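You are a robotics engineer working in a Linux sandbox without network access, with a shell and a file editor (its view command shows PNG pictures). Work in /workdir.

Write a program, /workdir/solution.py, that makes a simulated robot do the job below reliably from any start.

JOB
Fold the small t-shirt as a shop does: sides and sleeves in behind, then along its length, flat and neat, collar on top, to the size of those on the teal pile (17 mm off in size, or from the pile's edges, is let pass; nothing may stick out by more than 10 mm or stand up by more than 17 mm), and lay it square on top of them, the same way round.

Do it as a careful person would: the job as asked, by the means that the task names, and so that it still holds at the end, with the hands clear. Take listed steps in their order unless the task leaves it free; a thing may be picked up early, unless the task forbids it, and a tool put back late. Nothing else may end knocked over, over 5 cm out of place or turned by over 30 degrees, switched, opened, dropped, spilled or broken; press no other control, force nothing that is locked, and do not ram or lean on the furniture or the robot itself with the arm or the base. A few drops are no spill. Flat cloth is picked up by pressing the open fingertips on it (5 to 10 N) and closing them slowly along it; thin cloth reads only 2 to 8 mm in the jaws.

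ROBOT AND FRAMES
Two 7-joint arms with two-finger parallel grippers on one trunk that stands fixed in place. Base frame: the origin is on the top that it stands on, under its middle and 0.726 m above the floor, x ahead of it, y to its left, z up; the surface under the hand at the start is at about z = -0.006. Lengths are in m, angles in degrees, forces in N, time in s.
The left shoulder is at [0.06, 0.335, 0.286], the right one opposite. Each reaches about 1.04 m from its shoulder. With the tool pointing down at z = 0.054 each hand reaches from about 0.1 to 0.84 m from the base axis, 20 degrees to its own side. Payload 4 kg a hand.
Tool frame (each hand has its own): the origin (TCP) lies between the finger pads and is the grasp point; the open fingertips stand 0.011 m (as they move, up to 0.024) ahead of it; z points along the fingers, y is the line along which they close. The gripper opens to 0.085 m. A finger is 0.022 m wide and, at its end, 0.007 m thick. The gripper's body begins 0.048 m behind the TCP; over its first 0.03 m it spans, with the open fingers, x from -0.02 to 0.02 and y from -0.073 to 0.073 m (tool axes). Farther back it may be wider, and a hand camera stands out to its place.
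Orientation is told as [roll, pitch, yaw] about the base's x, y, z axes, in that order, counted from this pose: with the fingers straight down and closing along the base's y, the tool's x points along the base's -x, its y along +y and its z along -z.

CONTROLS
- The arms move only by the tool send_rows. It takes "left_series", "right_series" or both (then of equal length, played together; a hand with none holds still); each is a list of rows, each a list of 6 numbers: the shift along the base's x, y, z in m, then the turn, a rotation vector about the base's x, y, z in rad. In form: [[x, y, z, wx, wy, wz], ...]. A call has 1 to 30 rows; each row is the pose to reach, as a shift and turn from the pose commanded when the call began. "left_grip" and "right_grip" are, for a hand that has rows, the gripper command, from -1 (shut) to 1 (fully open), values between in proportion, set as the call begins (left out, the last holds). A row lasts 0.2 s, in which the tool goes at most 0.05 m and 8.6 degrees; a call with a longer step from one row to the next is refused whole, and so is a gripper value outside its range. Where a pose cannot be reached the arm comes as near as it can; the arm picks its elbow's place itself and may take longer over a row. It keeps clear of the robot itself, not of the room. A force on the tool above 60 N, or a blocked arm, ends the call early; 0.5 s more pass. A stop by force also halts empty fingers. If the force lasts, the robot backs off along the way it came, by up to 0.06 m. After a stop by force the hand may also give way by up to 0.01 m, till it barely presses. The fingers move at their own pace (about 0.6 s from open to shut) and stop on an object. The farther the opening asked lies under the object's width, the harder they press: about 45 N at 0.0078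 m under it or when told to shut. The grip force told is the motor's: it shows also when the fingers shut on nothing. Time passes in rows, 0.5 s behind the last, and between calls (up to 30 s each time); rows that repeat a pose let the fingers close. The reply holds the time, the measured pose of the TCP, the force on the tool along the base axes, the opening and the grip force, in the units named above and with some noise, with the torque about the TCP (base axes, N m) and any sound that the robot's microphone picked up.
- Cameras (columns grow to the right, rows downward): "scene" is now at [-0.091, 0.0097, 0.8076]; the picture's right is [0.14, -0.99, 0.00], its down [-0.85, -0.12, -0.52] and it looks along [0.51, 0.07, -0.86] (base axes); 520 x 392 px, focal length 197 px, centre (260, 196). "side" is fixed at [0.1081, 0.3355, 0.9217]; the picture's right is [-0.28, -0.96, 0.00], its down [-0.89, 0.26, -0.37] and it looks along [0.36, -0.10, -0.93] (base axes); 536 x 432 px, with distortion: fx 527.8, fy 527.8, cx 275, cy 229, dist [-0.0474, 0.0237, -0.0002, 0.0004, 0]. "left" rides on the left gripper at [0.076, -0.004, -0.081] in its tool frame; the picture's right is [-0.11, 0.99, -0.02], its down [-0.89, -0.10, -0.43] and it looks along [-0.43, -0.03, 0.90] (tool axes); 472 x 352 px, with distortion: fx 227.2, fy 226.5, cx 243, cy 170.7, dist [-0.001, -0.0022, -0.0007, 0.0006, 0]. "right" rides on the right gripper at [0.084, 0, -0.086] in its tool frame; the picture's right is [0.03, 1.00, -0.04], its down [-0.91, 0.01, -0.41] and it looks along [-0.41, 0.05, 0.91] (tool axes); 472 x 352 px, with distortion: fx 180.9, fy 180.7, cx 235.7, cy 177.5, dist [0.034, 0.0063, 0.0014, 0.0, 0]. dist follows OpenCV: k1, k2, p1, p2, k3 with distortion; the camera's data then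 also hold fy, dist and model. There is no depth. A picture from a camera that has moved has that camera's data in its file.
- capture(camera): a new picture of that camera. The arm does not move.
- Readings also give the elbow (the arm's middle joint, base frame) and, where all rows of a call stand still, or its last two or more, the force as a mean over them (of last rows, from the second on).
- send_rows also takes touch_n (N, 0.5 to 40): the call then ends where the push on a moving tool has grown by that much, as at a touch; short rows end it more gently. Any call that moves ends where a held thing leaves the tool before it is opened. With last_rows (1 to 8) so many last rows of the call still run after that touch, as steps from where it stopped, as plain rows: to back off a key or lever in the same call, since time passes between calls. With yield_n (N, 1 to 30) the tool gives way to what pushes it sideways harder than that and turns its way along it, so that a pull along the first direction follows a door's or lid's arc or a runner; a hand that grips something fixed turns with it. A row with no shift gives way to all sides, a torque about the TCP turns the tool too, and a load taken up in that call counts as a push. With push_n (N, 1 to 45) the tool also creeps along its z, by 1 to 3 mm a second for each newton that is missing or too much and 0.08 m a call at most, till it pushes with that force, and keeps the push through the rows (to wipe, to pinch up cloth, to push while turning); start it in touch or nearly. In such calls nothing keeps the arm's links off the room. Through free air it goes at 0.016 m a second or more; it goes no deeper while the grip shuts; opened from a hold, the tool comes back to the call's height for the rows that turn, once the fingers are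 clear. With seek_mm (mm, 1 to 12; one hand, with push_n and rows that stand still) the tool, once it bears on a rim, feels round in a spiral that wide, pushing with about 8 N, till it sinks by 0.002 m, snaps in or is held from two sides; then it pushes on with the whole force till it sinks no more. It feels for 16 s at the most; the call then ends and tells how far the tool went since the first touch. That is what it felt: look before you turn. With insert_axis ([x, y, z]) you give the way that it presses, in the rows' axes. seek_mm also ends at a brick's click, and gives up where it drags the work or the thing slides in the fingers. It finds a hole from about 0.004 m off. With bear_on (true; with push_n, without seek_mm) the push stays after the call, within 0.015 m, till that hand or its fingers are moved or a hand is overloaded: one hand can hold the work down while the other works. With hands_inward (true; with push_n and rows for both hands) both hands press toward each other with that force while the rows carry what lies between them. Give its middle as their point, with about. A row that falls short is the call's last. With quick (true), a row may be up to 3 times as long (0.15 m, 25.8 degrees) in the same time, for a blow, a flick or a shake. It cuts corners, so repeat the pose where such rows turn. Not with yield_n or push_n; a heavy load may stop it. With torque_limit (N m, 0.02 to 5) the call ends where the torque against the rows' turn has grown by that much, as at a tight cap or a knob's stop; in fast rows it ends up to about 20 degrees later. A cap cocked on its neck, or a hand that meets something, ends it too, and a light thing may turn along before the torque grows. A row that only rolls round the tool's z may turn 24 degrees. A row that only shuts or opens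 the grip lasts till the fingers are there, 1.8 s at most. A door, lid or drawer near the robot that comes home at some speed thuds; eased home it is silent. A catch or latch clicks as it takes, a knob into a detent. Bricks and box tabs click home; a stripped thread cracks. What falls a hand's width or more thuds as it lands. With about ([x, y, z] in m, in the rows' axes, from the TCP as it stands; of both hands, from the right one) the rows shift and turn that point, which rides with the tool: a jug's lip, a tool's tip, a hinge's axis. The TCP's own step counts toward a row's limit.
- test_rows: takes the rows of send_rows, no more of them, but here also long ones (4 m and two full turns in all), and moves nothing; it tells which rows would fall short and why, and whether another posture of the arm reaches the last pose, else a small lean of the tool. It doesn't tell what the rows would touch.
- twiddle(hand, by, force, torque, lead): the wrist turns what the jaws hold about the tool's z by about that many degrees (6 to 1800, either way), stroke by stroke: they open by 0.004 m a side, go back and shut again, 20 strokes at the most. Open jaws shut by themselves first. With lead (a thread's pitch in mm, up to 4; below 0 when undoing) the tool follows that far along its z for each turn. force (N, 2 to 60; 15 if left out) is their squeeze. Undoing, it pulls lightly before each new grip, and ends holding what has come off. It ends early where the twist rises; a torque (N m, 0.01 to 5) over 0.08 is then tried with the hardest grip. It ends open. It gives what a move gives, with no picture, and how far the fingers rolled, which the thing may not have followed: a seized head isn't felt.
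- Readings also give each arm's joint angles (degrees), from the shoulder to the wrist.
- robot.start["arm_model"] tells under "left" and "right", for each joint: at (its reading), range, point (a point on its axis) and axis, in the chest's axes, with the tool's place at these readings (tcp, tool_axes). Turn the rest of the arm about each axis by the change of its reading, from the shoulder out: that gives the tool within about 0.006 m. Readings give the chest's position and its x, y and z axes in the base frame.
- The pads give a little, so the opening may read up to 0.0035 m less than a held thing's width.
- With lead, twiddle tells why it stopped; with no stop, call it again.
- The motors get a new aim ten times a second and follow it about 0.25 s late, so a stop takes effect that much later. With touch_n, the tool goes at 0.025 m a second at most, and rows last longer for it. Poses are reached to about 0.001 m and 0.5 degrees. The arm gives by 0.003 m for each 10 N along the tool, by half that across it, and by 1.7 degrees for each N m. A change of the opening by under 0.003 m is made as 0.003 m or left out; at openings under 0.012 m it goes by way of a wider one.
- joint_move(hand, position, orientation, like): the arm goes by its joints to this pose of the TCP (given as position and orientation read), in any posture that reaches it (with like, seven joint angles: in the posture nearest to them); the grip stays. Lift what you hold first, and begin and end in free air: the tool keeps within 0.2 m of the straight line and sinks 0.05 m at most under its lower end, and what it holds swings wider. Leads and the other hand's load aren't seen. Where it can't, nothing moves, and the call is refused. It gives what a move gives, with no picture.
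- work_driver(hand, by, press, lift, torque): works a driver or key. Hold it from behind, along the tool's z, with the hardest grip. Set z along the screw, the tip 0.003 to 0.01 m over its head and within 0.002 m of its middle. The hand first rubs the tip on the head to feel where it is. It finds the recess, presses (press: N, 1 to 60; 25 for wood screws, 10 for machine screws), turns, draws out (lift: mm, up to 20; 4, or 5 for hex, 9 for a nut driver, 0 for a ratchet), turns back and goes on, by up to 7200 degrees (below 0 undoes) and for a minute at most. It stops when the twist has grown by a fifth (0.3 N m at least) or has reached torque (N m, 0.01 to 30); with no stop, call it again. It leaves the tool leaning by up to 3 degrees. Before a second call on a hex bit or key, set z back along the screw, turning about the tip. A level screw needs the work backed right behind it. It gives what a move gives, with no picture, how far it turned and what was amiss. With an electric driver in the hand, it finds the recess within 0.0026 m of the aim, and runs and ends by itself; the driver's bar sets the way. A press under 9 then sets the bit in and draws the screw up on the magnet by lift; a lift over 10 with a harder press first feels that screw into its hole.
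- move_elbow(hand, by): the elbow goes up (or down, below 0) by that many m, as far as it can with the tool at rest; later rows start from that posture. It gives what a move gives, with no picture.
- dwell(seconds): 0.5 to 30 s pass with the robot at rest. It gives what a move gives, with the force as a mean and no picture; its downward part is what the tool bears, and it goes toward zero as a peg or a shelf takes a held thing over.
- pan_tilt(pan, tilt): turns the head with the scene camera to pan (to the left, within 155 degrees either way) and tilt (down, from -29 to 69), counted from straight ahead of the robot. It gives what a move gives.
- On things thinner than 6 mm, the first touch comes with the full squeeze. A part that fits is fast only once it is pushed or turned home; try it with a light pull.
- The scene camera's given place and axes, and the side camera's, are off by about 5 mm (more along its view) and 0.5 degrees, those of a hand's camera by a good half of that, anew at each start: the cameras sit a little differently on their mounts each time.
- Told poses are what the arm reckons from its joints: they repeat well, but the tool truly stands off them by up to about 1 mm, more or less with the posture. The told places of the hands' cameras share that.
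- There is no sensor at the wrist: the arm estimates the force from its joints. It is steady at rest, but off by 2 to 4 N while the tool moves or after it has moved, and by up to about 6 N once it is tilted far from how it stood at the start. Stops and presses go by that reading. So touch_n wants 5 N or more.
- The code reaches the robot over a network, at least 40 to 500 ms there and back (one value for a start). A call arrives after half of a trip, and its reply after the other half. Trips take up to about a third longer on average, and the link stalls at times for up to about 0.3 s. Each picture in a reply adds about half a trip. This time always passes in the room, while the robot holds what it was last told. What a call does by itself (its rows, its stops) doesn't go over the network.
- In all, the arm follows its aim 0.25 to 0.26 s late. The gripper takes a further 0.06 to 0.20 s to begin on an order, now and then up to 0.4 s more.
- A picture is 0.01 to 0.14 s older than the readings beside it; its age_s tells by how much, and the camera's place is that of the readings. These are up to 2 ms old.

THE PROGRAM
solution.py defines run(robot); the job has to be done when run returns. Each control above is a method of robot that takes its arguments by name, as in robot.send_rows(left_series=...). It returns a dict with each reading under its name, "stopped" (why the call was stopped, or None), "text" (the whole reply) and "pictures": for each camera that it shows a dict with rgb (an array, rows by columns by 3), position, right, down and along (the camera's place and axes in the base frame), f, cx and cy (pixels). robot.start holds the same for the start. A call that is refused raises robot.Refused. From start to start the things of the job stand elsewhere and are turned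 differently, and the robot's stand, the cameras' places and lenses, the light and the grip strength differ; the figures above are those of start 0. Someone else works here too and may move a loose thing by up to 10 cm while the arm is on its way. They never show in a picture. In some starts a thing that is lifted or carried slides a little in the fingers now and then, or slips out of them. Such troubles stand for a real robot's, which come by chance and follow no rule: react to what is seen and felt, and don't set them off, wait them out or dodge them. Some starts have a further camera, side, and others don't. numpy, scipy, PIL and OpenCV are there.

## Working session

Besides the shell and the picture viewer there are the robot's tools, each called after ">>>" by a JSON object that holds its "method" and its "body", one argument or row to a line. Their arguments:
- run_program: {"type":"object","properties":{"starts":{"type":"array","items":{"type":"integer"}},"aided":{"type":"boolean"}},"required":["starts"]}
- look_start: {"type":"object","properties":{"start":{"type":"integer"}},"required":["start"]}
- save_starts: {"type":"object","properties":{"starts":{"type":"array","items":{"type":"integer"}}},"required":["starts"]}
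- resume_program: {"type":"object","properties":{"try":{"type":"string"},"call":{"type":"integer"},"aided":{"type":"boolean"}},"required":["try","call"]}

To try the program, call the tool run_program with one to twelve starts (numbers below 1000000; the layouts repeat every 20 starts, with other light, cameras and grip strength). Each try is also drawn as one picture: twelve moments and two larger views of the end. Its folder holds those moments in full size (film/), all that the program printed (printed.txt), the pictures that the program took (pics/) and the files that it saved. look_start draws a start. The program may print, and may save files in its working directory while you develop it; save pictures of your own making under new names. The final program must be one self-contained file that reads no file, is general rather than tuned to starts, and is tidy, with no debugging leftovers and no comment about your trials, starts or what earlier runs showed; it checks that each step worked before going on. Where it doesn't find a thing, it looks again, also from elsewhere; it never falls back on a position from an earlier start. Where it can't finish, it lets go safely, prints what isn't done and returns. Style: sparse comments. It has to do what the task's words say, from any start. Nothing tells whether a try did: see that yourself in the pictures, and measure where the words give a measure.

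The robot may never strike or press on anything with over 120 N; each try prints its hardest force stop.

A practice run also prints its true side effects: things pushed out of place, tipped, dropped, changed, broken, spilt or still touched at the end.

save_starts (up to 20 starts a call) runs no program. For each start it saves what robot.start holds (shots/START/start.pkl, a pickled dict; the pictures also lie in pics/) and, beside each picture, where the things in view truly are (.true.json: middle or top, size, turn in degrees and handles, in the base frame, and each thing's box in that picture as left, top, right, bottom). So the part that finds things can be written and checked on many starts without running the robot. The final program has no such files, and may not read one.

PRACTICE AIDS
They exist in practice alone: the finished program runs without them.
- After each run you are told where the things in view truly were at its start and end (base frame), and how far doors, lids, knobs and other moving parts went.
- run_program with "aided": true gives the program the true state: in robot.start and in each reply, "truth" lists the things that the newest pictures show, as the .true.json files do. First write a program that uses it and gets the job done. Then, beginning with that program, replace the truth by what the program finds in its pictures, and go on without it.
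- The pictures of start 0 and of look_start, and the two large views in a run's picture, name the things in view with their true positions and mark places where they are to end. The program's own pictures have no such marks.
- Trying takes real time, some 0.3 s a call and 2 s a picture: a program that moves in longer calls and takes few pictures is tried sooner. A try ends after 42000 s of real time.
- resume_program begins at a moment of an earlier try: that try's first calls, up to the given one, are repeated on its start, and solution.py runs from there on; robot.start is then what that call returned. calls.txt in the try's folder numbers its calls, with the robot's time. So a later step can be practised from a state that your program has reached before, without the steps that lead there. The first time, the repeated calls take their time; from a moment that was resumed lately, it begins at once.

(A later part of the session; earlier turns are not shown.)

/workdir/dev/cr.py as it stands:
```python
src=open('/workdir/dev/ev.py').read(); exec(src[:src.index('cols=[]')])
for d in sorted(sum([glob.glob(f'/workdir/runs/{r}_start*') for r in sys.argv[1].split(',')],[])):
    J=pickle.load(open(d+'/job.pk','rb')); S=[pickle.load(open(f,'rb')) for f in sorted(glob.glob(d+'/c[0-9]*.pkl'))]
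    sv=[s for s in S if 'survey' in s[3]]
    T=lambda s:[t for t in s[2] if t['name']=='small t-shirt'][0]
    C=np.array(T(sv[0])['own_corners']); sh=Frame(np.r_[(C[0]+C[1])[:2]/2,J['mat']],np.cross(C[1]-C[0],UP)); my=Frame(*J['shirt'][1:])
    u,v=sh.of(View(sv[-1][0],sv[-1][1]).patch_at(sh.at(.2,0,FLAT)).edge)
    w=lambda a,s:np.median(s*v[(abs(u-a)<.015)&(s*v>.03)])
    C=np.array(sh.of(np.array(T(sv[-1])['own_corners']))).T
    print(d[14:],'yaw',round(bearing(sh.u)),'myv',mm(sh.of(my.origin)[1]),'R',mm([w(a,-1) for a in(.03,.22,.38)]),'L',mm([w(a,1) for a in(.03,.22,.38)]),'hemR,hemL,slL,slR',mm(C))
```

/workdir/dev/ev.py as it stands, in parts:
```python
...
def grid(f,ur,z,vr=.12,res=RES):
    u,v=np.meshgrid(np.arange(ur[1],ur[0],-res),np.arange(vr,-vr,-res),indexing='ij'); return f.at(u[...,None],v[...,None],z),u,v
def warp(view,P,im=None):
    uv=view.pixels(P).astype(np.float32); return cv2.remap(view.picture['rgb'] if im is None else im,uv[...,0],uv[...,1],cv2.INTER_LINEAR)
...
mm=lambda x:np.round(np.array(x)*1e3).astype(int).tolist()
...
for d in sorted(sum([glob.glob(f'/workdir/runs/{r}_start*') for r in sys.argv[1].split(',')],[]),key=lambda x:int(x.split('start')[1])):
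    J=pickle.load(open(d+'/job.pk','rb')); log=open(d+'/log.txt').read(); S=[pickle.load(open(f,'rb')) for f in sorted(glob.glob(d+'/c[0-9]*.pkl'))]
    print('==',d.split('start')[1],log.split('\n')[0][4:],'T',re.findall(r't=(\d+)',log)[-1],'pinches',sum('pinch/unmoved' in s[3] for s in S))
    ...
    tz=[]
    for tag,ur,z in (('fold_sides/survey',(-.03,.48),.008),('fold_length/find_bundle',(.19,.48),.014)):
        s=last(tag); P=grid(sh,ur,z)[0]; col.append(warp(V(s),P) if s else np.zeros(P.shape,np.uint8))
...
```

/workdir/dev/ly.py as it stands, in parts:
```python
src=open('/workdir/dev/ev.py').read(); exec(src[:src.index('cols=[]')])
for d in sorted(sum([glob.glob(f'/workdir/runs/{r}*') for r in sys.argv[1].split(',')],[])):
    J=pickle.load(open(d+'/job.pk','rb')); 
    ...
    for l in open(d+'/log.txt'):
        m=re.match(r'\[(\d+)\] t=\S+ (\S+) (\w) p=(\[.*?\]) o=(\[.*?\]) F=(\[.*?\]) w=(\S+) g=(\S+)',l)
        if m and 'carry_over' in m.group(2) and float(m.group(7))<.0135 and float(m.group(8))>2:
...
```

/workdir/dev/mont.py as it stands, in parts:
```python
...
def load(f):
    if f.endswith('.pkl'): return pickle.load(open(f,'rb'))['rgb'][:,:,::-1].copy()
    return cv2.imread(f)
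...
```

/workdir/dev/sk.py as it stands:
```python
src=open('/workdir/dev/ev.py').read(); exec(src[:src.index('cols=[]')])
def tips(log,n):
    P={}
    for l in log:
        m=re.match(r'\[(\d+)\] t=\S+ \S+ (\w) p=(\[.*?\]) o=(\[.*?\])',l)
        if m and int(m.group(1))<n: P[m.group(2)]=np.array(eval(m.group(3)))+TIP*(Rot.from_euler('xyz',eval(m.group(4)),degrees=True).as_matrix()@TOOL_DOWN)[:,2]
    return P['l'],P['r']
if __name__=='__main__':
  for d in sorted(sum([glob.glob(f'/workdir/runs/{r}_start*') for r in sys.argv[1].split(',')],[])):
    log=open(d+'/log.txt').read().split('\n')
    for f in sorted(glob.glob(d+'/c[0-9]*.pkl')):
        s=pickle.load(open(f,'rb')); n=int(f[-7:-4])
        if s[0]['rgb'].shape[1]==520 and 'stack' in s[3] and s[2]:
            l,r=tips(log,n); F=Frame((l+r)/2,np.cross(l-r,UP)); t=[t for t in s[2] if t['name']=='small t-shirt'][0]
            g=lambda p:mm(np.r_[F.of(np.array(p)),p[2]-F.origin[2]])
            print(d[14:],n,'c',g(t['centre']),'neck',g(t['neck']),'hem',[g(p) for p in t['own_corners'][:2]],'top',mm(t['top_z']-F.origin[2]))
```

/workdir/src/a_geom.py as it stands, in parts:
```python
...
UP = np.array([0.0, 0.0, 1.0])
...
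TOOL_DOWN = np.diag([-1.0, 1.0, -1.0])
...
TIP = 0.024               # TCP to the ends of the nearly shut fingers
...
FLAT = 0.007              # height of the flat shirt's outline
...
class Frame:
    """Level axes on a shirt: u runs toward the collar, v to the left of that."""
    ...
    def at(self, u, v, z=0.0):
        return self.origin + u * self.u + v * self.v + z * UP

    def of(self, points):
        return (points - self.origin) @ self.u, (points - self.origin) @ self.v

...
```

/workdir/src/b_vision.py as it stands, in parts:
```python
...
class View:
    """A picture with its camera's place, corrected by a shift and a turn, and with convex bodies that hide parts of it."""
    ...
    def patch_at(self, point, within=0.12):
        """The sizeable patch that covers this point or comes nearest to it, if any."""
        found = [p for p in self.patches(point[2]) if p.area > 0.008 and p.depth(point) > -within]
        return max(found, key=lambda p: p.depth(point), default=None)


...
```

>>> {"method": "run_program", "body": {
  "starts": [45,59,42,61,30,55,20,47],
  "aided": true
}}

```text
start 45: the program ran to its end; ended at 272 s after 115 calls; force stops 0; side effects: none; picture: runs/021_start45/film.png
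truly, at the start (base frame, m): small t-shirt middle [0.424, 0.062, 0.004], its own corners (two of the hem, then the upper outer ends) [[0.203, -0.119, 0.003], [0.183, 0.214, 0.004], [0.523, 0.321, 0.004], [0.554, -0.183, 0.004]], the middle of its top edge [0.626, 0.074, 0.003], 100% lying open; easter banner middle [0.461, 0.403, 0.07], turned -87.0 degrees; dark red mat middle [0.42, 0.036, -0.001], turned -94.0 degrees; banner block middle [0.46, 0.431, 0.009], turned -87.0 degrees; folded t-shirt middle [0.391, -0.432, 0.027]; plaster lamb middle [0.292, 0.433, 0.037], turned 169.0 degrees; folded t-shirt middle [0.397, -0.427, 0.007]
truly, at the end (base frame, m): small t-shirt middle [0.378, -0.444, 0.042], its own corners (two of the hem, then the upper outer ends) [[0.355, -0.344, 0.041], [0.413, -0.359, 0.041], [0.377, -0.354, 0.041], [0.432, -0.394, 0.051]], the middle of its top edge [0.351, -0.331, 0.04], 27% lying open; folded t-shirt middle [0.39, -0.434, 0.023]; folded t-shirt middle [0.397, -0.427, 0.006]; easter banner middle [0.461, 0.403, 0.07], turned -87.0 degrees; dark red mat middle [0.42, 0.036, -0.001], turned -94.0 degrees; banner block middle [0.46, 0.431, 0.009], turned -87.0 degrees; plaster lamb middle [0.292, 0.433, 0.037], turned 169.0 degrees; checked napkin middle [0.615, 0.5, 0.009], its own corners [[0.526, 0.623, -0.002], [0.517, 0.407, -0.002], [0.699, 0.366, -0.002], [0.704, 0.601, -0.002]], 48% lying open

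start 59: the program ran to its end; ended at 220 s after 102 calls; force stops 1, the hardest at 60 N; side effects: none; picture: runs/021_start59/film.png
truly, at the start (base frame, m): small t-shirt middle [0.457, -0.002, 0.006], its own corners (two of the hem, then the upper outer ends) [[0.231, -0.178, 0.005], [0.219, 0.155, 0.006], [0.561, 0.254, 0.006], [0.581, -0.25, 0.006]], the middle of its top edge [0.659, 0.006, 0.005], 100% lying open; easter banner middle [0.446, 0.396, 0.072], turned -82.0 degrees; banner block middle [0.442, 0.423, 0.011], turned -82.0 degrees; dark red mat middle [0.446, 0.03, 0.001], turned -94.0 degrees; plaster lamb middle [0.334, 0.422, 0.039], turned 141.0 degrees; checked napkin middle [0.658, 0.492, 0.011], its own corners [[0.573, 0.617, 0.0], [0.558, 0.402, 0.0], [0.738, 0.355, 0.0], [0.751, 0.59, 0.0]], 48% lying open; folded t-shirt middle [0.306, -0.418, 0.029]
truly, at the end (base frame, m): small t-shirt middle [0.298, -0.424, 0.046], its own corners (two of the hem, then the upper outer ends) [[0.392, -0.389, 0.045], [0.4, -0.402, 0.046], [0.323, -0.355, 0.044], [0.347, -0.461, 0.049]], the middle of its top edge [0.402, -0.378, 0.043], 26% lying open; folded t-shirt middle [0.305, -0.419, 0.026]; folded t-shirt middle [0.314, -0.422, 0.008]; easter banner middle [0.446, 0.396, 0.072], turned -82.0 degrees; banner block middle [0.442, 0.423, 0.011], turned -82.0 degrees; dark red mat middle [0.446, 0.03, 0.001], turned -94.0 degrees; plaster lamb middle [0.334, 0.422, 0.039], turned 141.0 degrees; checked napkin middle [0.658, 0.492, 0.011], its own corners [[0.573, 0.617, 0.0], [0.558, 0.402, 0.0], [0.738, 0.355, 0.0], [0.751, 0.59, 0.0]], 48% lying open

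start 42: the program ran to its end; ended at 217 s after 100 calls; force stops 0; side effects: none; picture: runs/021_start42/film.png
truly, at the start (base frame, m): small t-shirt middle [0.423, 0.158, 0.003], its own corners (two of the hem, then the upper outer ends) [[0.218, -0.041, 0.003], [0.169, 0.289, 0.003], [0.499, 0.424, 0.004], [0.573, -0.075, 0.004]], the middle of its top edge [0.623, 0.188, 0.003], 100% lying open; easter banner middle [0.403, 0.506, 0.07], turned -100.0 degrees; banner block middle [0.407, 0.533, 0.009], turned -100.0 degrees; dark red mat middle [0.401, 0.126, -0.001], turned -88.0 degrees; checked napkin middle [0.584, 0.614, 0.009], its own corners [[0.484, 0.727, -0.002], [0.497, 0.512, -0.002], [0.681, 0.489, -0.002], [0.663, 0.724, -0.002]], 48% lying open; plaster lamb middle [0.281, 0.508, 0.037], turned -136.0 degrees; square basket middle [0.329, 0.707, 0.012], turned -81.0 degrees; folded t-shirt middle [0.458, -0.336, 0.027]
truly, at the end (base frame, m): small t-shirt middle [0.454, -0.333, 0.044], its own corners (two of the hem, then the upper outer ends) [[0.553, -0.372, 0.041], [0.535, -0.415, 0.041], [0.519, -0.286, 0.039], [0.458, -0.401, 0.048]], the middle of its top edge [0.555, -0.383, 0.042], 25% lying open; folded t-shirt middle [0.457, -0.336, 0.024]; folded t-shirt middle [0.46, -0.344, 0.006]; dark red mat middle [0.401, 0.126, -0.001], turned -88.0 degrees; easter banner middle [0.403, 0.506, 0.07], turned -100.0 degrees; plaster lamb middle [0.281, 0.508, 0.037], turned -136.0 degrees; banner block middle [0.407, 0.533, 0.009], turned -100.0 degrees

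start 61: the program ran to its end; ended at 247 s after 104 calls; force stops 0; side effects: none; picture: runs/021_start61/film.png
truly, at the start (base frame, m): small t-shirt middle [0.395, 0.033, 0.002], its own corners (two of the hem, then the upper outer ends) [[0.163, -0.134, 0.001], [0.163, 0.199, 0.002], [0.51, 0.285, 0.002], [0.509, -0.22, 0.002]], the middle of its top edge [0.598, 0.033, 0.001], 100% lying open; easter banner middle [0.454, 0.382, 0.068], turned -84.0 degrees; banner block middle [0.452, 0.41, 0.007], turned -84.0 degrees; dark red mat middle [0.37, 0.028, -0.003], turned -95.0 degrees; checked napkin middle [0.607, 0.498, 0.007], its own corners [[0.521, 0.622, -0.004], [0.509, 0.407, -0.004], [0.69, 0.363, -0.004], [0.699, 0.598, -0.004]], 48% lying open; plaster lamb middle [0.278, 0.435, 0.035], turned 151.0 degrees; square basket middle [0.381, 0.613, 0.01], turned -94.0 degrees; folded t-shirt middle [0.28, -0.418, 0.025]; folded t-shirt middle [0.286, -0.424, 0.005]
truly, at the end (base frame, m): small t-shirt middle [0.27, -0.415, 0.041], its own corners (two of the hem, then the upper outer ends) [[0.376, -0.398, 0.04], [0.381, -0.442, 0.04], [0.302, -0.35, 0.036], [0.309, -0.458, 0.045]], the middle of its top edge [0.381, -0.429, 0.043], 25% lying open; folded t-shirt middle [0.277, -0.417, 0.021]; folded t-shirt middle [0.285, -0.424, 0.004]; easter banner middle [0.454, 0.382, 0.068], turned -84.0 degrees; banner block middle [0.452, 0.41, 0.007], turned -84.0 degrees; dark red mat middle [0.37, 0.028, -0.003], turned -95.0 degrees; plaster lamb middle [0.278, 0.435, 0.035], turned 151.0 degrees; checked napkin middle [0.607, 0.498, 0.007], its own corners [[0.521, 0.622, -0.004], [0.509, 0.407, -0.004], [0.69,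 0.363, -0.004], [0.699, 0.598, -0.004]], 48% lying open

start 30: the program ran to its end; ended at 15 s after 11 calls; force stops 0; side effects: none; picture: runs/021_start30/film.png
truly, at the start (base frame, m): small t-shirt middle [0.472, -0.092, 0.003], its own corners (two of the hem, then the upper outer ends) [[0.288, -0.31, 0.002], [0.206, 0.012, 0.003], [0.52, 0.181, 0.003], [0.645, -0.308, 0.003]], the middle of its top edge [0.668, -0.042, 0.002], 100% lying open; folded t-shirt middle [0.476, -0.547, 0.026]; folded t-shirt middle [0.479, -0.555, 0.006]; easter banner middle [0.424, 0.296, 0.07], turned -83.0 degrees; dark red mat middle [0.405, -0.069, -0.001], turned -85.0 degrees; banner block middle [0.42, 0.323, 0.009], turned -83.0 degrees; plaster lamb middle [0.306, 0.314, 0.037], turned -173.0 degrees
truly, at the end (base frame, m): small t-shirt middle [0.472, -0.092, 0.003], its own corners (two of the hem, then the upper outer ends) [[0.288, -0.31, 0.002], [0.206, 0.012, 0.003], [0.52, 0.181, 0.003], [0.645, -0.308, 0.003]], the middle of its top edge [0.668, -0.042, 0.002], 100% lying open; easter banner middle [0.424, 0.296, 0.07], turned -83.0 degrees; banner block middle [0.42, 0.323, 0.009], turned -83.0 degrees; plaster lamb middle [0.306, 0.314, 0.037], turned -173.0 degrees; dark red mat middle [0.405, -0.069, -0.001], turned -85.0 degrees; checked napkin middle [0.595, 0.432, 0.008], its own corners [[0.486, 0.538, -0.003], [0.515, 0.324, -0.003], [0.7, 0.314, -0.003], [0.666, 0.547, -0.003]], 48% lying open; square basket middle [0.35, 0.512, 0.012], turned -80.0 degrees
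FAILED ['find the shirt and the pile'] GiveUp('the shirt could not be made out')

start 55: the program ran to its end; ended at 249 s after 103 calls; force stops 0; side effects: none; picture: runs/021_start55/film.png
truly, at the start (base frame, m): small t-shirt middle [0.428, 0.056, 0.005], its own corners (two of the hem, then the upper outer ends) [[0.225, -0.145, 0.004], [0.173, 0.184, 0.005], [0.501, 0.324, 0.005], [0.581, -0.175, 0.006]], the middle of its top edge [0.628, 0.088, 0.004], 100% lying open; easter banner middle [0.408, 0.415, 0.072], turned -111.0 degrees; banner block middle [0.418, 0.44, 0.011], turned -111.0 degrees; checked napkin middle [0.571, 0.538, 0.01], its own corners [[0.47, 0.651, -0.001], [0.483, 0.436, -0.001], [0.667, 0.413, -0.001], [0.65, 0.647, -0.001]], 48% lying open; dark red mat middle [0.436, 0.06, 0.001], turned -86.0 degrees; folded t-shirt middle [0.507, -0.399, 0.028]; plaster lamb middle [0.263, 0.427, 0.039], turned -157.0 degrees; folded t-shirt middle [0.515, -0.396, 0.008]; square basket middle [0.328, 0.617, 0.014], turned -87.0 degrees
truly, at the end (base frame, m): small t-shirt middle [0.502, -0.41, 0.045], its own corners (two of the hem, then the upper outer ends) [[0.535, -0.319, 0.047], [0.573, -0.332, 0.043], [0.473, -0.348, 0.042], [0.549, -0.386, 0.05]], the middle of its top edge [0.565, -0.315, 0.041], 26% lying open; folded t-shirt middle [0.506, -0.401, 0.024]; folded t-shirt middle [0.515, -0.397, 0.007]; easter banner middle [0.408, 0.415, 0.072], turned -111.0 degrees; dark red mat middle [0.436, 0.06, 0.001], turned -86.0 degrees; banner block middle [0.418, 0.44, 0.011], turned -111.0 degrees; plaster lamb middle [0.263, 0.427, 0.039], turned -157.0 degrees; checked napkin middle [0.571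, 0.538, 0.01], its own corners [[0.47, 0.651, -0.001], [0.483, 0.436, -0.001], [0.667, 0.413, -0.001], [0.65, 0.647, -0.001]], 48% lying open

start 20: the program ran to its end; ended at 118 s after 54 calls; force stops 0; side effects: none; picture: runs/021_start20/film.png
truly, at the start (base frame, m): small t-shirt middle [0.431, 0.106, 0.0], its own corners (two of the hem, then the upper outer ends) [[0.255, -0.119, 0.0], [0.162, 0.201, 0.0], [0.47, 0.38, 0.001], [0.611, -0.104, 0.001]], the middle of its top edge [0.625, 0.163, 0.0], 100% lying open; easter banner middle [0.387, 0.481, 0.067], turned -72.0 degrees; dark red mat middle [0.438, 0.126, -0.004], turned -85.0 degrees; banner block middle [0.379, 0.507, 0.006], turned -72.0 degrees; plaster lamb middle [0.25, 0.495, 0.034], turned -160.0 degrees; folded t-shirt middle [0.398, -0.35, 0.024]; checked napkin middle [0.544, 0.618, 0.005], its own corners [[0.436, 0.724, -0.005], [0.464, 0.51, -0.005], [0.65, 0.5, -0.005], [0.615, 0.733, -0.005]], 48% lying open
truly, at the end (base frame, m): small t-shirt middle [0.431, 0.1, 0.006], its own corners (two of the hem, then the upper outer ends) [[0.214, 0.045, 0.007], [0.22, 0.018, 0.021], [0.55, 0.092, 0.019], [0.535, 0.168, 0.013]], the middle of its top edge [0.619, 0.16, 0.0], 47% lying open; easter banner middle [0.387, 0.481, 0.067], turned -72.0 degrees; banner block middle [0.379, 0.507, 0.006], turned -72.0 degrees; plaster lamb middle [0.25, 0.495, 0.034], turned -160.0 degrees; checked napkin middle [0.544, 0.618, 0.005], its own corners [[0.436, 0.724, -0.005], [0.464, 0.51, -0.005], [0.65, 0.5, -0.005], [0.615, 0.733, -0.005]], 48% lying open; dark red mat middle [0.438, 0.126, -0.004], turned -85.0 degrees; square basket middle [0.28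, 0.69, 0.009], turned -85.0 degrees
FAILED ['fold the sides in'] GiveUp('the shirt no longer lies as it should')

start 47: the program ran to its end; ended at 269 s after 106 calls; force stops 0; side effects: none; picture: runs/021_start47/film.png
truly, at the start (base frame, m): small t-shirt middle [0.444, 0.017, -0.002], its own corners (two of the hem, then the upper outer ends) [[0.245, -0.188, -0.003], [0.186, 0.14, -0.002], [0.512, 0.286, -0.002], [0.601, -0.211, -0.002]], the middle of its top edge [0.643, 0.053, -0.003], 100% lying open; easter banner middle [0.415, 0.363, 0.065], turned -93.0 degrees; dark red mat middle [0.46, -0.01, -0.006], turned -84.0 degrees; folded t-shirt middle [0.406, -0.475, 0.021]; folded t-shirt middle [0.414, -0.478, 0.001]; banner block middle [0.416, 0.391, 0.004], turned -93.0 degrees; plaster lamb middle [0.278, 0.363, 0.032], turned -177.0 degrees
truly, at the end (base frame, m): small t-shirt middle [0.393, -0.48, 0.037], its own corners (two of the hem, then the upper outer ends) [[0.471, -0.425, 0.037], [0.478, -0.453, 0.045], [0.419, -0.423, 0.034], [0.45, -0.505, 0.042]], the middle of its top edge [0.488, -0.428, 0.034], 25% lying open; folded t-shirt middle [0.402, -0.477, 0.017]; folded t-shirt middle [0.414, -0.478, 0.0]; easter banner middle [0.415, 0.363, 0.065], turned -93.0 degrees; banner block middle [0.416, 0.391, 0.004], turned -93.0 degrees; plaster lamb middle [0.278, 0.363, 0.032], turned -177.0 degrees; dark red mat middle [0.46, -0.01, -0.006], turned -84.0 degrees; checked napkin middle [0.574, 0.487, 0.003], its own corners [[0.467, 0.594, -0.008], [0.493, 0.38, -0.008], [0.678, 0.368, -0.008], [0.647, 0.601, -0.008]], 48% lying open; square basket middle [0.315, 0.55, 0.007], turned -76.0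 degrees
```

```bash
cd /workdir && python3 dev/ev.py 021 | cut -c1-210; python3 dev/sk.py 021 | cut -c1-110; python3 dev/cr.py 021; python3 dev/ov.py 021_start30:find_shirt:0 021_start30:find_shirt:1 021_start30:find_shirt:4 021_start20:survey:2 021_start20:survey:4 021_start20:survey:-1
```

```text
== 20 {} T 117 pinches 2
    <run_path>.GiveUp: the shirt no longer lies as it should
== 30 {} T 15 pinches 0
== 42 {} T 216 pinches 5
   pile [179, 217, 27] bundle [168, 222] tops [39, 34] over f/c/l/r [2, 18, 3, -5] duck [86, -1] H50/98 [28, 34]
   true c [102, 0] corners [[0, 67], [10, -77], [205, 85], [217, -74]] neck [214, 6] hem [[207, 14], [212, -32]] top/mean [33, 15] pile c [[106, -1]]
== 45 {} T 271 pinches 5
   pile [179, 218, 26] bundle [172, 216] tops [37, 40] over f/c/l/r [12, 7, 18, -4] duck [83, 34] H50/98 [24, 31]
   true c [98, 13] corners [[-7, 85], [7, -66], [208, 104], [194, -83]] neck [208, 48] hem [[196, 43], [185, -16]] top/mean [33, 14] pile c [[109, 1]]
== 47 {} T 268 pinches 5
    NOTE 31 fold_sides/survey/look/travel/trace ['left hand out of reach, : row 1 (row 1: the arm would meet the other arm; short by 0.039 m and 0.0 degrees)']
   pile [180, 219, 26] bundle [171, 215] tops [35, 42] over f/c/l/r [5, 3, 3, 4] duck [86, 6] H50/98 [25, 33]
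   true c [96, 4] corners [[-1, 80], [2, -69], [183, 94], [192, -93]] neck [204, 6] hem [[190, 17], [184, -11]] top/mean [34, 15] pile c [[105, 2]]
== 55 {} T 248 pinches 5
   pile [179, 217, 27] bundle [167, 218] tops [39, 38] over f/c/l/r [6, 6, 0, 7] duck [87, -4] H50/98 [29, 35]
   true c [98, 0] corners [[6, 78], [2, -67], [226, 45], [205, -92]] neck [211, -10] hem [[193, 14], [200, -25]] top/mean [32, 15] pile c [[107, 1]]
== 59 {} T 220 pinches 5
    NOTE 53 fold_length/turn_up/pinch ['stops so far: 1, the hardest at 60 N', 'stopped in row 1 (left hand): the force on the tool passed its limit at 60 N (the readings are from after the stop); the commanded
   pile [178, 218, 29] bundle [170, 218] tops [39, 39] over f/c/l/r [5, 9, -3, 4] duck [87, 6] H50/98 [26, 32]
   true c [99, -1] corners [[7, 83], [3, -75], [209, 78], [206, -84]] neck [213, 6] hem [[200, -1], [203, -15]] top/mean [30, 14] pile c [[108, 1]]
== 61 {} T 246 pinches 5
   pile [180, 219, 28] bundle [172, 221] tops [37, 40] over f/c/l/r [7, 6, 5, 1] duck [83, -6] H50/98 [28, 35]
   true c [98, 2] corners [[5, 74], [7, -80], [194, 85], [205, -84]] neck [210, -3] hem [[203, 27], [211, -16]] top/mean [33, 14] pile c [[105, 0]]
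021_start42 81 c [0, 1, -78] neck [18, 5, -190] hem [[-9, 12, -188], [-1, -19, -192]] top 24
021_start42 83 c [4, 0, -78] neck [25, 2, -189] hem [[0, 9, -192], [1, -27, -194]] top 20
021_start45 84 c [2, 2, -78] neck [14, 32, -188] hem [[-6, 9, -185], [-1, -18, -178]] top 25
021_start45 86 c [-3, 4, -82] neck [2, 35, -192] hem [[-11, 25, -189], [-12, -23, -180]] top 23
021_start47 87 c [-4, 1, -75] neck [3, 1, -186] hem [[-20, 10, -187], [-9, -10, -187]] top 26
021_start47 89 c [-1, 0, -76] neck [15, -1, -185] hem [[-9, 10, -188], [-2, -11, -189]] top 24
021_start55 84 c [-3, 1, -77] neck [11, -6, -189] hem [[-22, 5, -187], [-11, -20, -190]] top 24
021_start55 86 c [0, 1, -76] neck [23, -7, -187] hem [[-16, 8, -187], [-7, -20, -192]] top 24
021_start59 83 c [-1, 0, -79] neck [18, 7, -190] hem [[-9, -3, -193], [2, -8, -187]] top 22
021_start59 85 c [0, -1, -79] neck [16, 5, -190] hem [[-12, -2, -194], [-1, -9, -189]] top 22
021_start61 85 c [-1, 1, -77] neck [22, -2, -186] hem [[-17, 21, -190], [-8, -13, -194]] top 24
021_start61 87 c [3, 1, -77] neck [34, -1, -184] hem [[-4, 23, -193], [2, -13, -194]] top 22
021_start20 yaw 16 myv -1 R [78, 84, 101] L [67, 72, 83] hemR,hemL,slL,slR [[6, 2], [5, -25], [342, -46], [349, 31]]Traceback (most recent call last):
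  File "/workdir/dev/cr.py", line 6, in <module>
    C=np.array(T(sv[0])['own_corners']); sh=Frame(np.r_[(C[0]+C[1])[:2]/2,J['mat']],np.cross(C[1]-C[0],UP)); my=Frame(*J['shirt'][1:])
                 ~~^^^
IndexError: list index out of range
```

View /workdir/a.png

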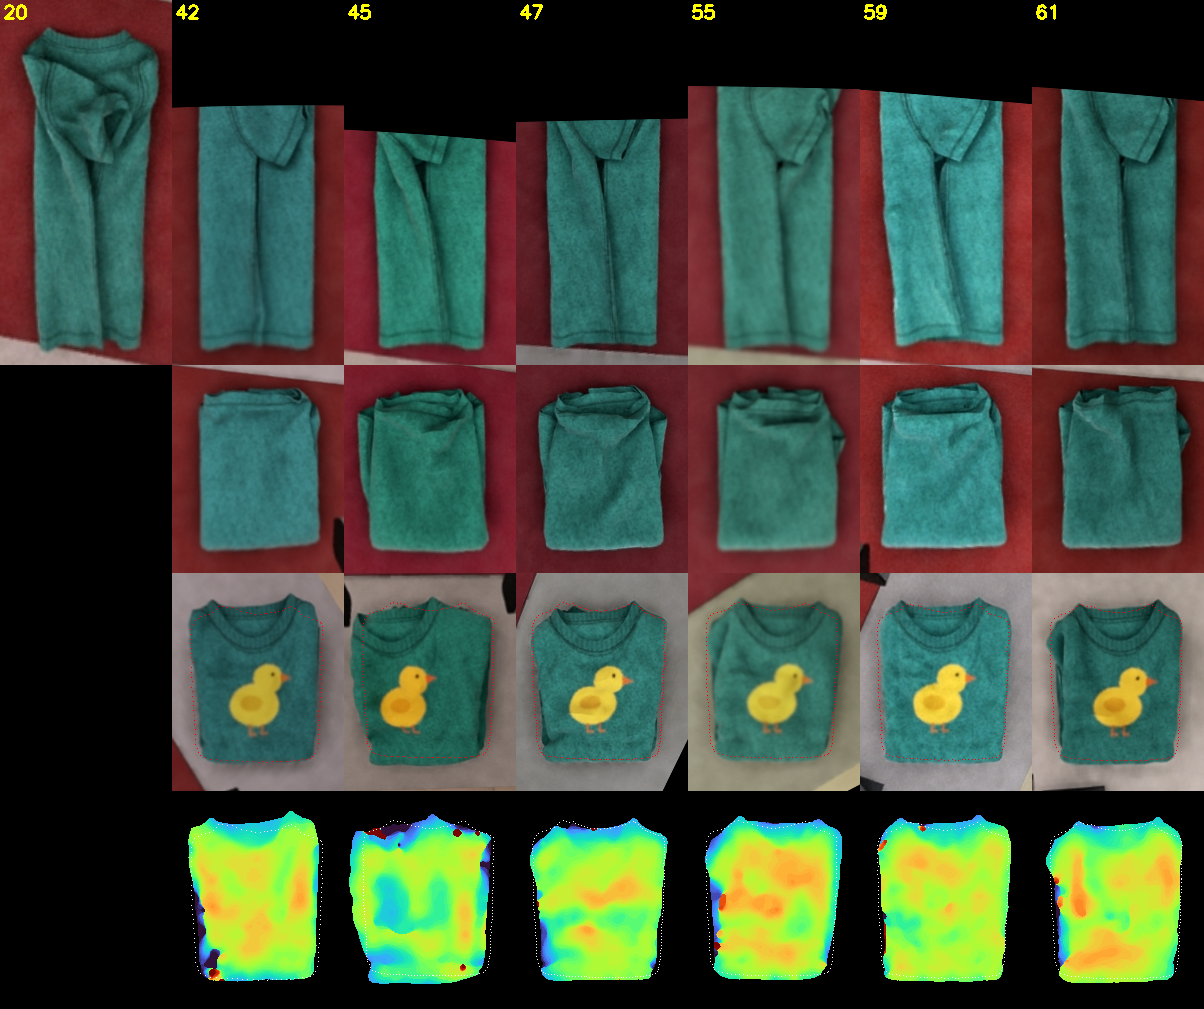

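View /workdir/b.png

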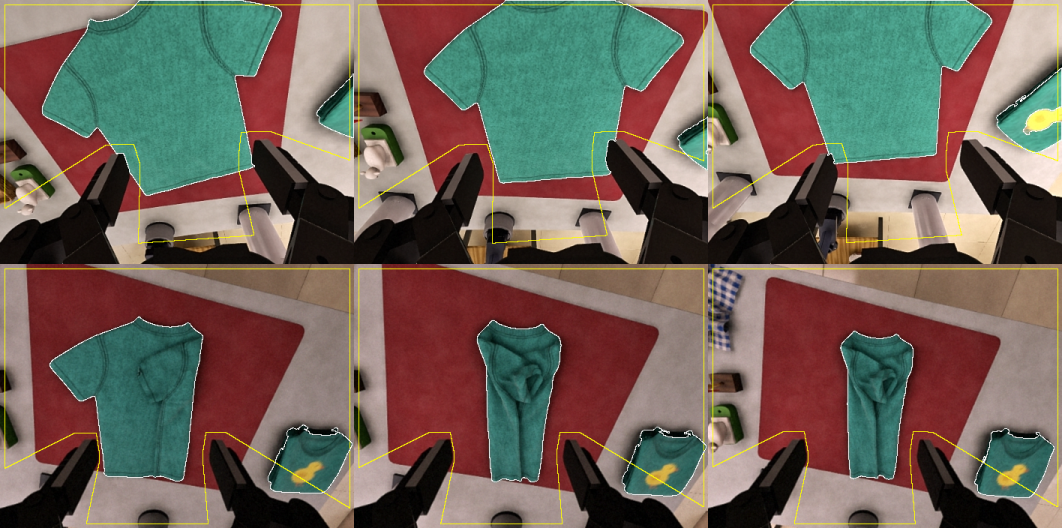

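```bash
cd /workdir && cat > dev/sv.py <<'E'
src=open('/workdir/dev/ev.py').read(); exec(src[:src.index('cols=[]')])
cols=[]
for d in sorted(sum([glob.glob(f'/workdir/runs/{r}*') for r in sys.argv[1].split(',')],[])):
    J=pickle.load(open(d+'/job.pk','rb')); S=[pickle.load(open(f,'rb')) for f in sorted(glob.glob(d+'/c[0-9]*.pkl'))]
    sv=[s for a,s in zip(S,S[1:]) if 'survey' in s[3] and 'survey' not in a[3]]
    if len(sv)<3: continue
    T=lambda s:[t for t in s[2] if t['name']=='small t-shirt'][0]
    C=np.array(T(sv[0])['own_corners']); sh=Frame(np.r_[(C[0]+C[1])[:2]/2,J['mat']],np.cross(C[1]-C[0]+C[2]-C[3],UP)); out=[]
    for l in open(d+'/log.txt'):
        m=re.match(r'\[(\d+)\] t=\S+ (\S+) (\w) p=(\[.*?\]) o=(\[.*?\]) F=(\[.*?\]) w=(\S+) g=(\S+)',l)
        if m and 'turn_in' in m.group(2) and float(m.group(7))<.011:
            tip=np.array(eval(m.group(4)))+TIP*(Rot.from_euler('xyz',eval(m.group(5)),degrees=True).as_matrix()@TOOL_DOWN)[:,2]; out.append('%d,%d'%tuple(mm(sh.of(tip))))
    u,v=sh.of(View(sv[2][0],sv[2][1]).patch_at(sh.at(.2,0,FLAT)).edge); w=lambda a,s:np.median(s*v[(abs(u-a)<.015)&(s*v>.03)])
    print(d[14:17]+d[23:],' '.join(out),'| R',mm([w(a,-1) for a in(.03,.22,.38)]),'L',mm([w(a,1) for a in(.03,.22,.38)]),*['top%d slR%s'%((T(s)['top_z']-J['mat'])*1e3,mm(sh.of(np.array(T(s)['own_corners'][3])))) for s in sv[1:3]])
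    im=np.vstack([warp(View(s[0],s[1]),grid(sh,(a,.47),.008).__getitem__(0)) for s,a in zip(sv[1:3],(.18,-.02))]); cv2.putText(im,d[23:],(3,18),0,.6,(255,255,0),2); cols.append(im)
cv2.imwrite('/workdir/b.png',np.hstack(cols)[:,:,::-1])
E
python3 dev/sv.py 021,020_start22,020_start33; grep -A6 "NOTE 31" runs/021_start47/log.txt | cut -c1-200; grep -B4 "NOTE 31" runs/021_start47/log.txt | cut -c1-200; grep -B6 -A4 "NOTE 53" runs/021_start59/log.txt | grep " l p" | cut -c1-200
```

```text
02022 18,-141 338,-229 18,-1 338,30 337,227 17,138 339,-34 17,20 | R [85, 83, 85] L [85, 87, 84] top25 slR[336, 62] top25 slR[335, 39]
02033 18,-141 341,-229 18,-1 340,31 336,229 18,140 337,-35 18,19 | R [79, 83, 84] L [85, 92, 87] top32 slR[337, 60] top33 slR[336, 41]
02120 17,-141 338,-228 18,10 338,21 339,227 19,141 339,-32 16,4 | R [79, 84, 102] L [68, 72, 83] top26 slR[342, 54] top40 slR[349, 31]
02142 21,-140 338,-229 19,5 338,22 338,227 44,139 341,-31 45,2 | R [80, 81, 80] L [76, 80, 81] top35 slR[342, 58] top39 slR[343, 51]
02145 20,-139 336,-228 19,7 334,23 339,225 19,139 341,-27 18,4 | R [77, 78, 78] L [68, 77, 99] top25 slR[329, 75] top37 slR[332, 49]
02147 21,-141 339,-227 19,4 336,21 339,226 18,139 341,-28 19,3 | R [80, 82, 90] L [67, 75, 88] top28 slR[343, 46] top35 slR[338, 33]
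02155 22,-138 338,-226 19,8 338,22 338,229 19,140 339,-32 19,4 | R [78, 81, 98] L [69, 77, 80] top31 slR[344, 26] top38 slR[346, 15]
02159 19,-141 342,-227 18,8 340,23 336,229 17,140 337,-33 17,1 | R [82, 81, 77] L [68, 86, 91] top40 slR[342, 46] top38 slR[341, 46]
02161 20,-140 341,-228 18,6 339,22 337,228 18,139 340,-31 17,3 | R [83, 83, 99] L [69, 77, 83] top42 slR[349, 49] top36 slR[358, 30]
NOTE 31 fold_sides/survey/look/travel/trace ['left hand out of reach, approached as far as the arm can: row 1 (row 1: the arm would meet the other arm; short by 0.039 m and 0.0 degrees)']
[31] t=74.0 fold_sides/survey/look/travel/trace l p=[0.2272, 0.0196, 0.1104] o=[-4.1, 0.3, 10.7] F=[1.1, 0.2, 0.8] w=0.0853 g=0.0 q=[23, 31, -50, 123, 38, 38, 70] 
[31] t=74.0 fold_sides/survey/look/travel/trace r p=[0.5348, 0.097, 0.116] o=[14.9, 0.0, -169.4] F=[-0.6, 1.3, -0.9] w=0.0853 g=0.0 q=[50, 63, 10, 38, 3, 88, -35] 
[32] t=83.2 fold_sides/survey/look/travel/trace l p=[0.4138, 0.3617, 0.2612] o=[0.0, -0.3, -137.6] F=[-0.4, 0.0, 0.1] w=0.0853 g=0.1 q=[42, 13, 58, 106, -12, 67, -22] 
[32] t=83.2 fold_sides/survey/look/travel/trace r p=[0.5399, 0.0355, 0.2734] o=[0.5, -0.1, -169.1] F=[1.0, -0.1, -1.5] w=0.0849 g=0.0 q=[39, 44, 5, 48, -3, 89, -25] 
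[33] t=84.4 fold_sides/survey/look/travel/trace l p=[0.4197, 0.3739, 0.2643] o=[-0.1, -0.1, -130.1] F=[0.8, 0.2, -0.3] w=0.0853 g=0.1 q=[41, 15, 61, 105, -14, 68, -26] 
[33] t=84.4 fold_sides/survey/look/travel/trace r p=[0.5404, 0.034, 0.2809] o=[0.0, 0.1, -169.6] F=[-1.4, 1.3, -2.5] w=0.0853 g=0.2 q=[39, 43, 5, 47, -3, 90, -25] 
[29] t=69.5 fold_sides/turn_in/let_go/grip l p=[0.2337, -0.0151, 0.0303] o=[-4.1, 0.3, 10.7] F=[1.2, 0.5, 1.2] w=0.0201 g=0.1 q=[24, 53, -59, 120, 70, 46, 42] 
[29] t=69.5 fold_sides/turn_in/let_go/grip r p=[0.5411, 0.0622, 0.0357] o=[14.8, 0.2, -169.5] F=[-1.6, 0.9, -0.8] w=0.0201 g=0.0 q=[49, 64, 10, 52, 4, 73, -35] 
[30] t=72.4 fold_sides/turn_in/let_go/stroke/trace l p=[0.2277, 0.0202, 0.1105] o=[-4.2, 0.3, 10.8] F=[0.7, 1.3, 0.5] w=0.0201 g=0.0 q=[23, 31, -50, 123, 38, 38, 70] 
[30] t=72.4 fold_sides/turn_in/let_go/stroke/trace r p=[0.5347, 0.097, 0.1164] o=[14.9, 0.0, -169.4] F=[-1.4, 1.8, -0.9] w=0.0201 g=0.1 q=[50, 63, 10, 38, 3, 87, -35] 
NOTE 31 fold_sides/survey/look/travel/trace ['left hand out of reach, approached as far as the arm can: row 1 (row 1: the arm would meet the other arm; short by 0.039 m and 0.0 degrees)']
[51] t=104.9 fold_length/turn_up/pinch/trace l p=[0.2278, 0.0359, 0.0307] o=[10.2, -4.6, -107.3] F=[0.9, 0.5, -0.5] w=0.0364 g=0.1 q=[70, 32, 7, 137, 23, 1, -160] 
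[52] t=106.2 fold_length/turn_up/pinch l p=[0.2312, 0.0345, 0.0305] o=[10.0, -4.5, -107.3] F=[-1.4, 1.6, 4.4] w=0.0259 g=1.8 q=[68, 32, 6, 136, 24, 2, -160] 
[53] t=107.2 fold_length/turn_up/pinch l p=[0.2366, 0.0318, 0.0305] o=[9.7, -4.4, -107.2] F=[0.2, 1.1, 1.9] w=0.0128 g=0.6 q=[66, 32, 5, 135, 24, 3, -159] stopped in row 1 (left hand): 
[54] t=108.5 fold_length/turn_up/pinch l p=[0.2409, 0.0304, 0.0307] o=[9.7, -4.4, -107.3] F=[-1.4, -0.7, 2.9] w=0.004 g=8.5 q=[65, 32, 4, 135, 24, 3, -158] 
```

View /workdir/b.png

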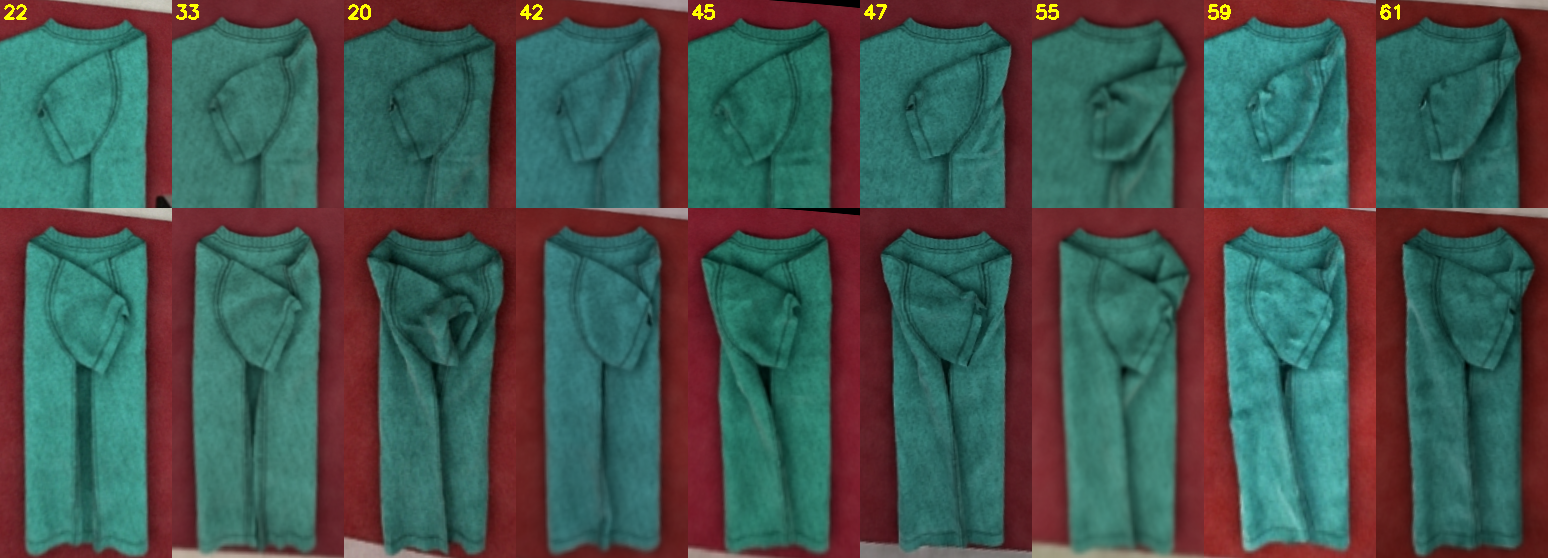

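```bash
cd /workdir && cat > dev/hu.py <<'E'
src=open('/workdir/dev/ev.py').read(); exec(src[:src.index('cols=[]')])
for d in sorted(sum([glob.glob(f'/workdir/runs/{r}*') for r in sys.argv[1].split(',')],[])):
    J=pickle.load(open(d+'/job.pk','rb')); S=[pickle.load(open(f,'rb')) for f in sorted(glob.glob(d+'/c[0-9]*.pkl'))]
    if 'bundle' not in J: continue
    sv=[s for s in S if 'survey' in s[3]]; T=lambda s:[t for t in s[2] if t['name']=='small t-shirt'][0]
    C=np.array(T(sv[0])['own_corners']); sh=Frame(np.r_[(C[0]+C[1])[:2]/2,J['mat']],np.cross(C[1]-C[0]+C[2]-C[3],UP)); out=[]; my=Frame(*J['shirt'][1:])
    for l in open(d+'/log.txt'):
        m=re.match(r'\[(\d+)\] t=\S+ (\S+) (\w) p=(\[.*?\]) o=(\[.*?\]) F=(\[.*?\]) w=(\S+) g=(\S+)',l)
        if m and 'turn_up' in m.group(2) and float(m.group(7))<.011:
            tip=np.array(eval(m.group(4)))+TIP*(Rot.from_euler('xyz',eval(m.group(5)),degrees=True).as_matrix()@TOOL_DOWN)[:,2]; out.append('%d,%d'%tuple(mm(sh.of(tip))))
    b=T([s for s in S if 'fold_length/find_bundle' in s[3]][-1]); e=T(S[-1]); pile=Frame(*J['pile'][1:])
    print(d[14:17]+d[23:],'my',mm(sh.of(my.at(J['collar'],0))),*out,'hem',mm(sh.of(np.array(b['own_corners'][:2]))[0]),'neck',mm(sh.of(np.array(b['neck']))),'end hem-neck',mm(pile.of(np.array(e['own_corners'][:2]))[0]-pile.of(np.array(e['neck']))[0]))
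E
python3 dev/hu.py 020,021
```

```text
02022 my [446, -1] 19,53 21,-55 430,54 429,-55 hem [452, 447] neck [431, -2] end hem-neck [-11, -13]
02033 my [447, 0] 22,56 23,-49 430,55 430,-51 hem [453, 453] neck [432, -1] end hem-neck [-3, -2]
02036 my [447, 0] 16,54 18,-55 429,59 429,-51 hem [456, 450] neck [431, -2] end hem-neck [12, 3]
02038 my [447, 4] 16,63 16,-50 429,66 429,-48 hem [443, 447] neck [431, 2] end hem-neck [-12, -7]
02041 my [448, 1] 18,56 22,-54 430,59 432,-52 hem [454, 448] neck [431, -1] end hem-neck [-3, -21]
02045 my [447, 1] 18,61 20,-52 430,61 430,-53 hem [455, 449] neck [432, -3] end hem-neck [-3, -10]
02048 my [447, 0] 16,46 19,-53 429,53 430,-48 hem [446, 444] neck [431, -1] end hem-neck [-10, -24]
02142 my [447, 0] 19,48 21,-48 426,49 427,-48 hem [449, 443] neck [430, -1] end hem-neck [-7, -2]
02145 my [445, 1] 20,39 20,-48 425,54 426,-33 hem [442, 421] neck [430, -4] end hem-neck [-13, -23]
02147 my [446, 1] 23,38 22,-49 426,44 427,-45 hem [450, 426] neck [429, 0] end hem-neck [-14, -20]
02155 my [446, 1] 19,39 21,-49 427,35 426,-51 hem [451, 434] neck [431, 2] end hem-neck [-18, -11]
02159 my [447, 1] 21,38 24,-53 428,52 429,-38 hem [449, 443] neck [430, 4] end hem-neck [-13, -10]
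02161 my [447, 1] 21,39 22,-53 427,38 428,-53 hem [452, 446] neck [430, 0] end hem-neck [-8, 1]
```

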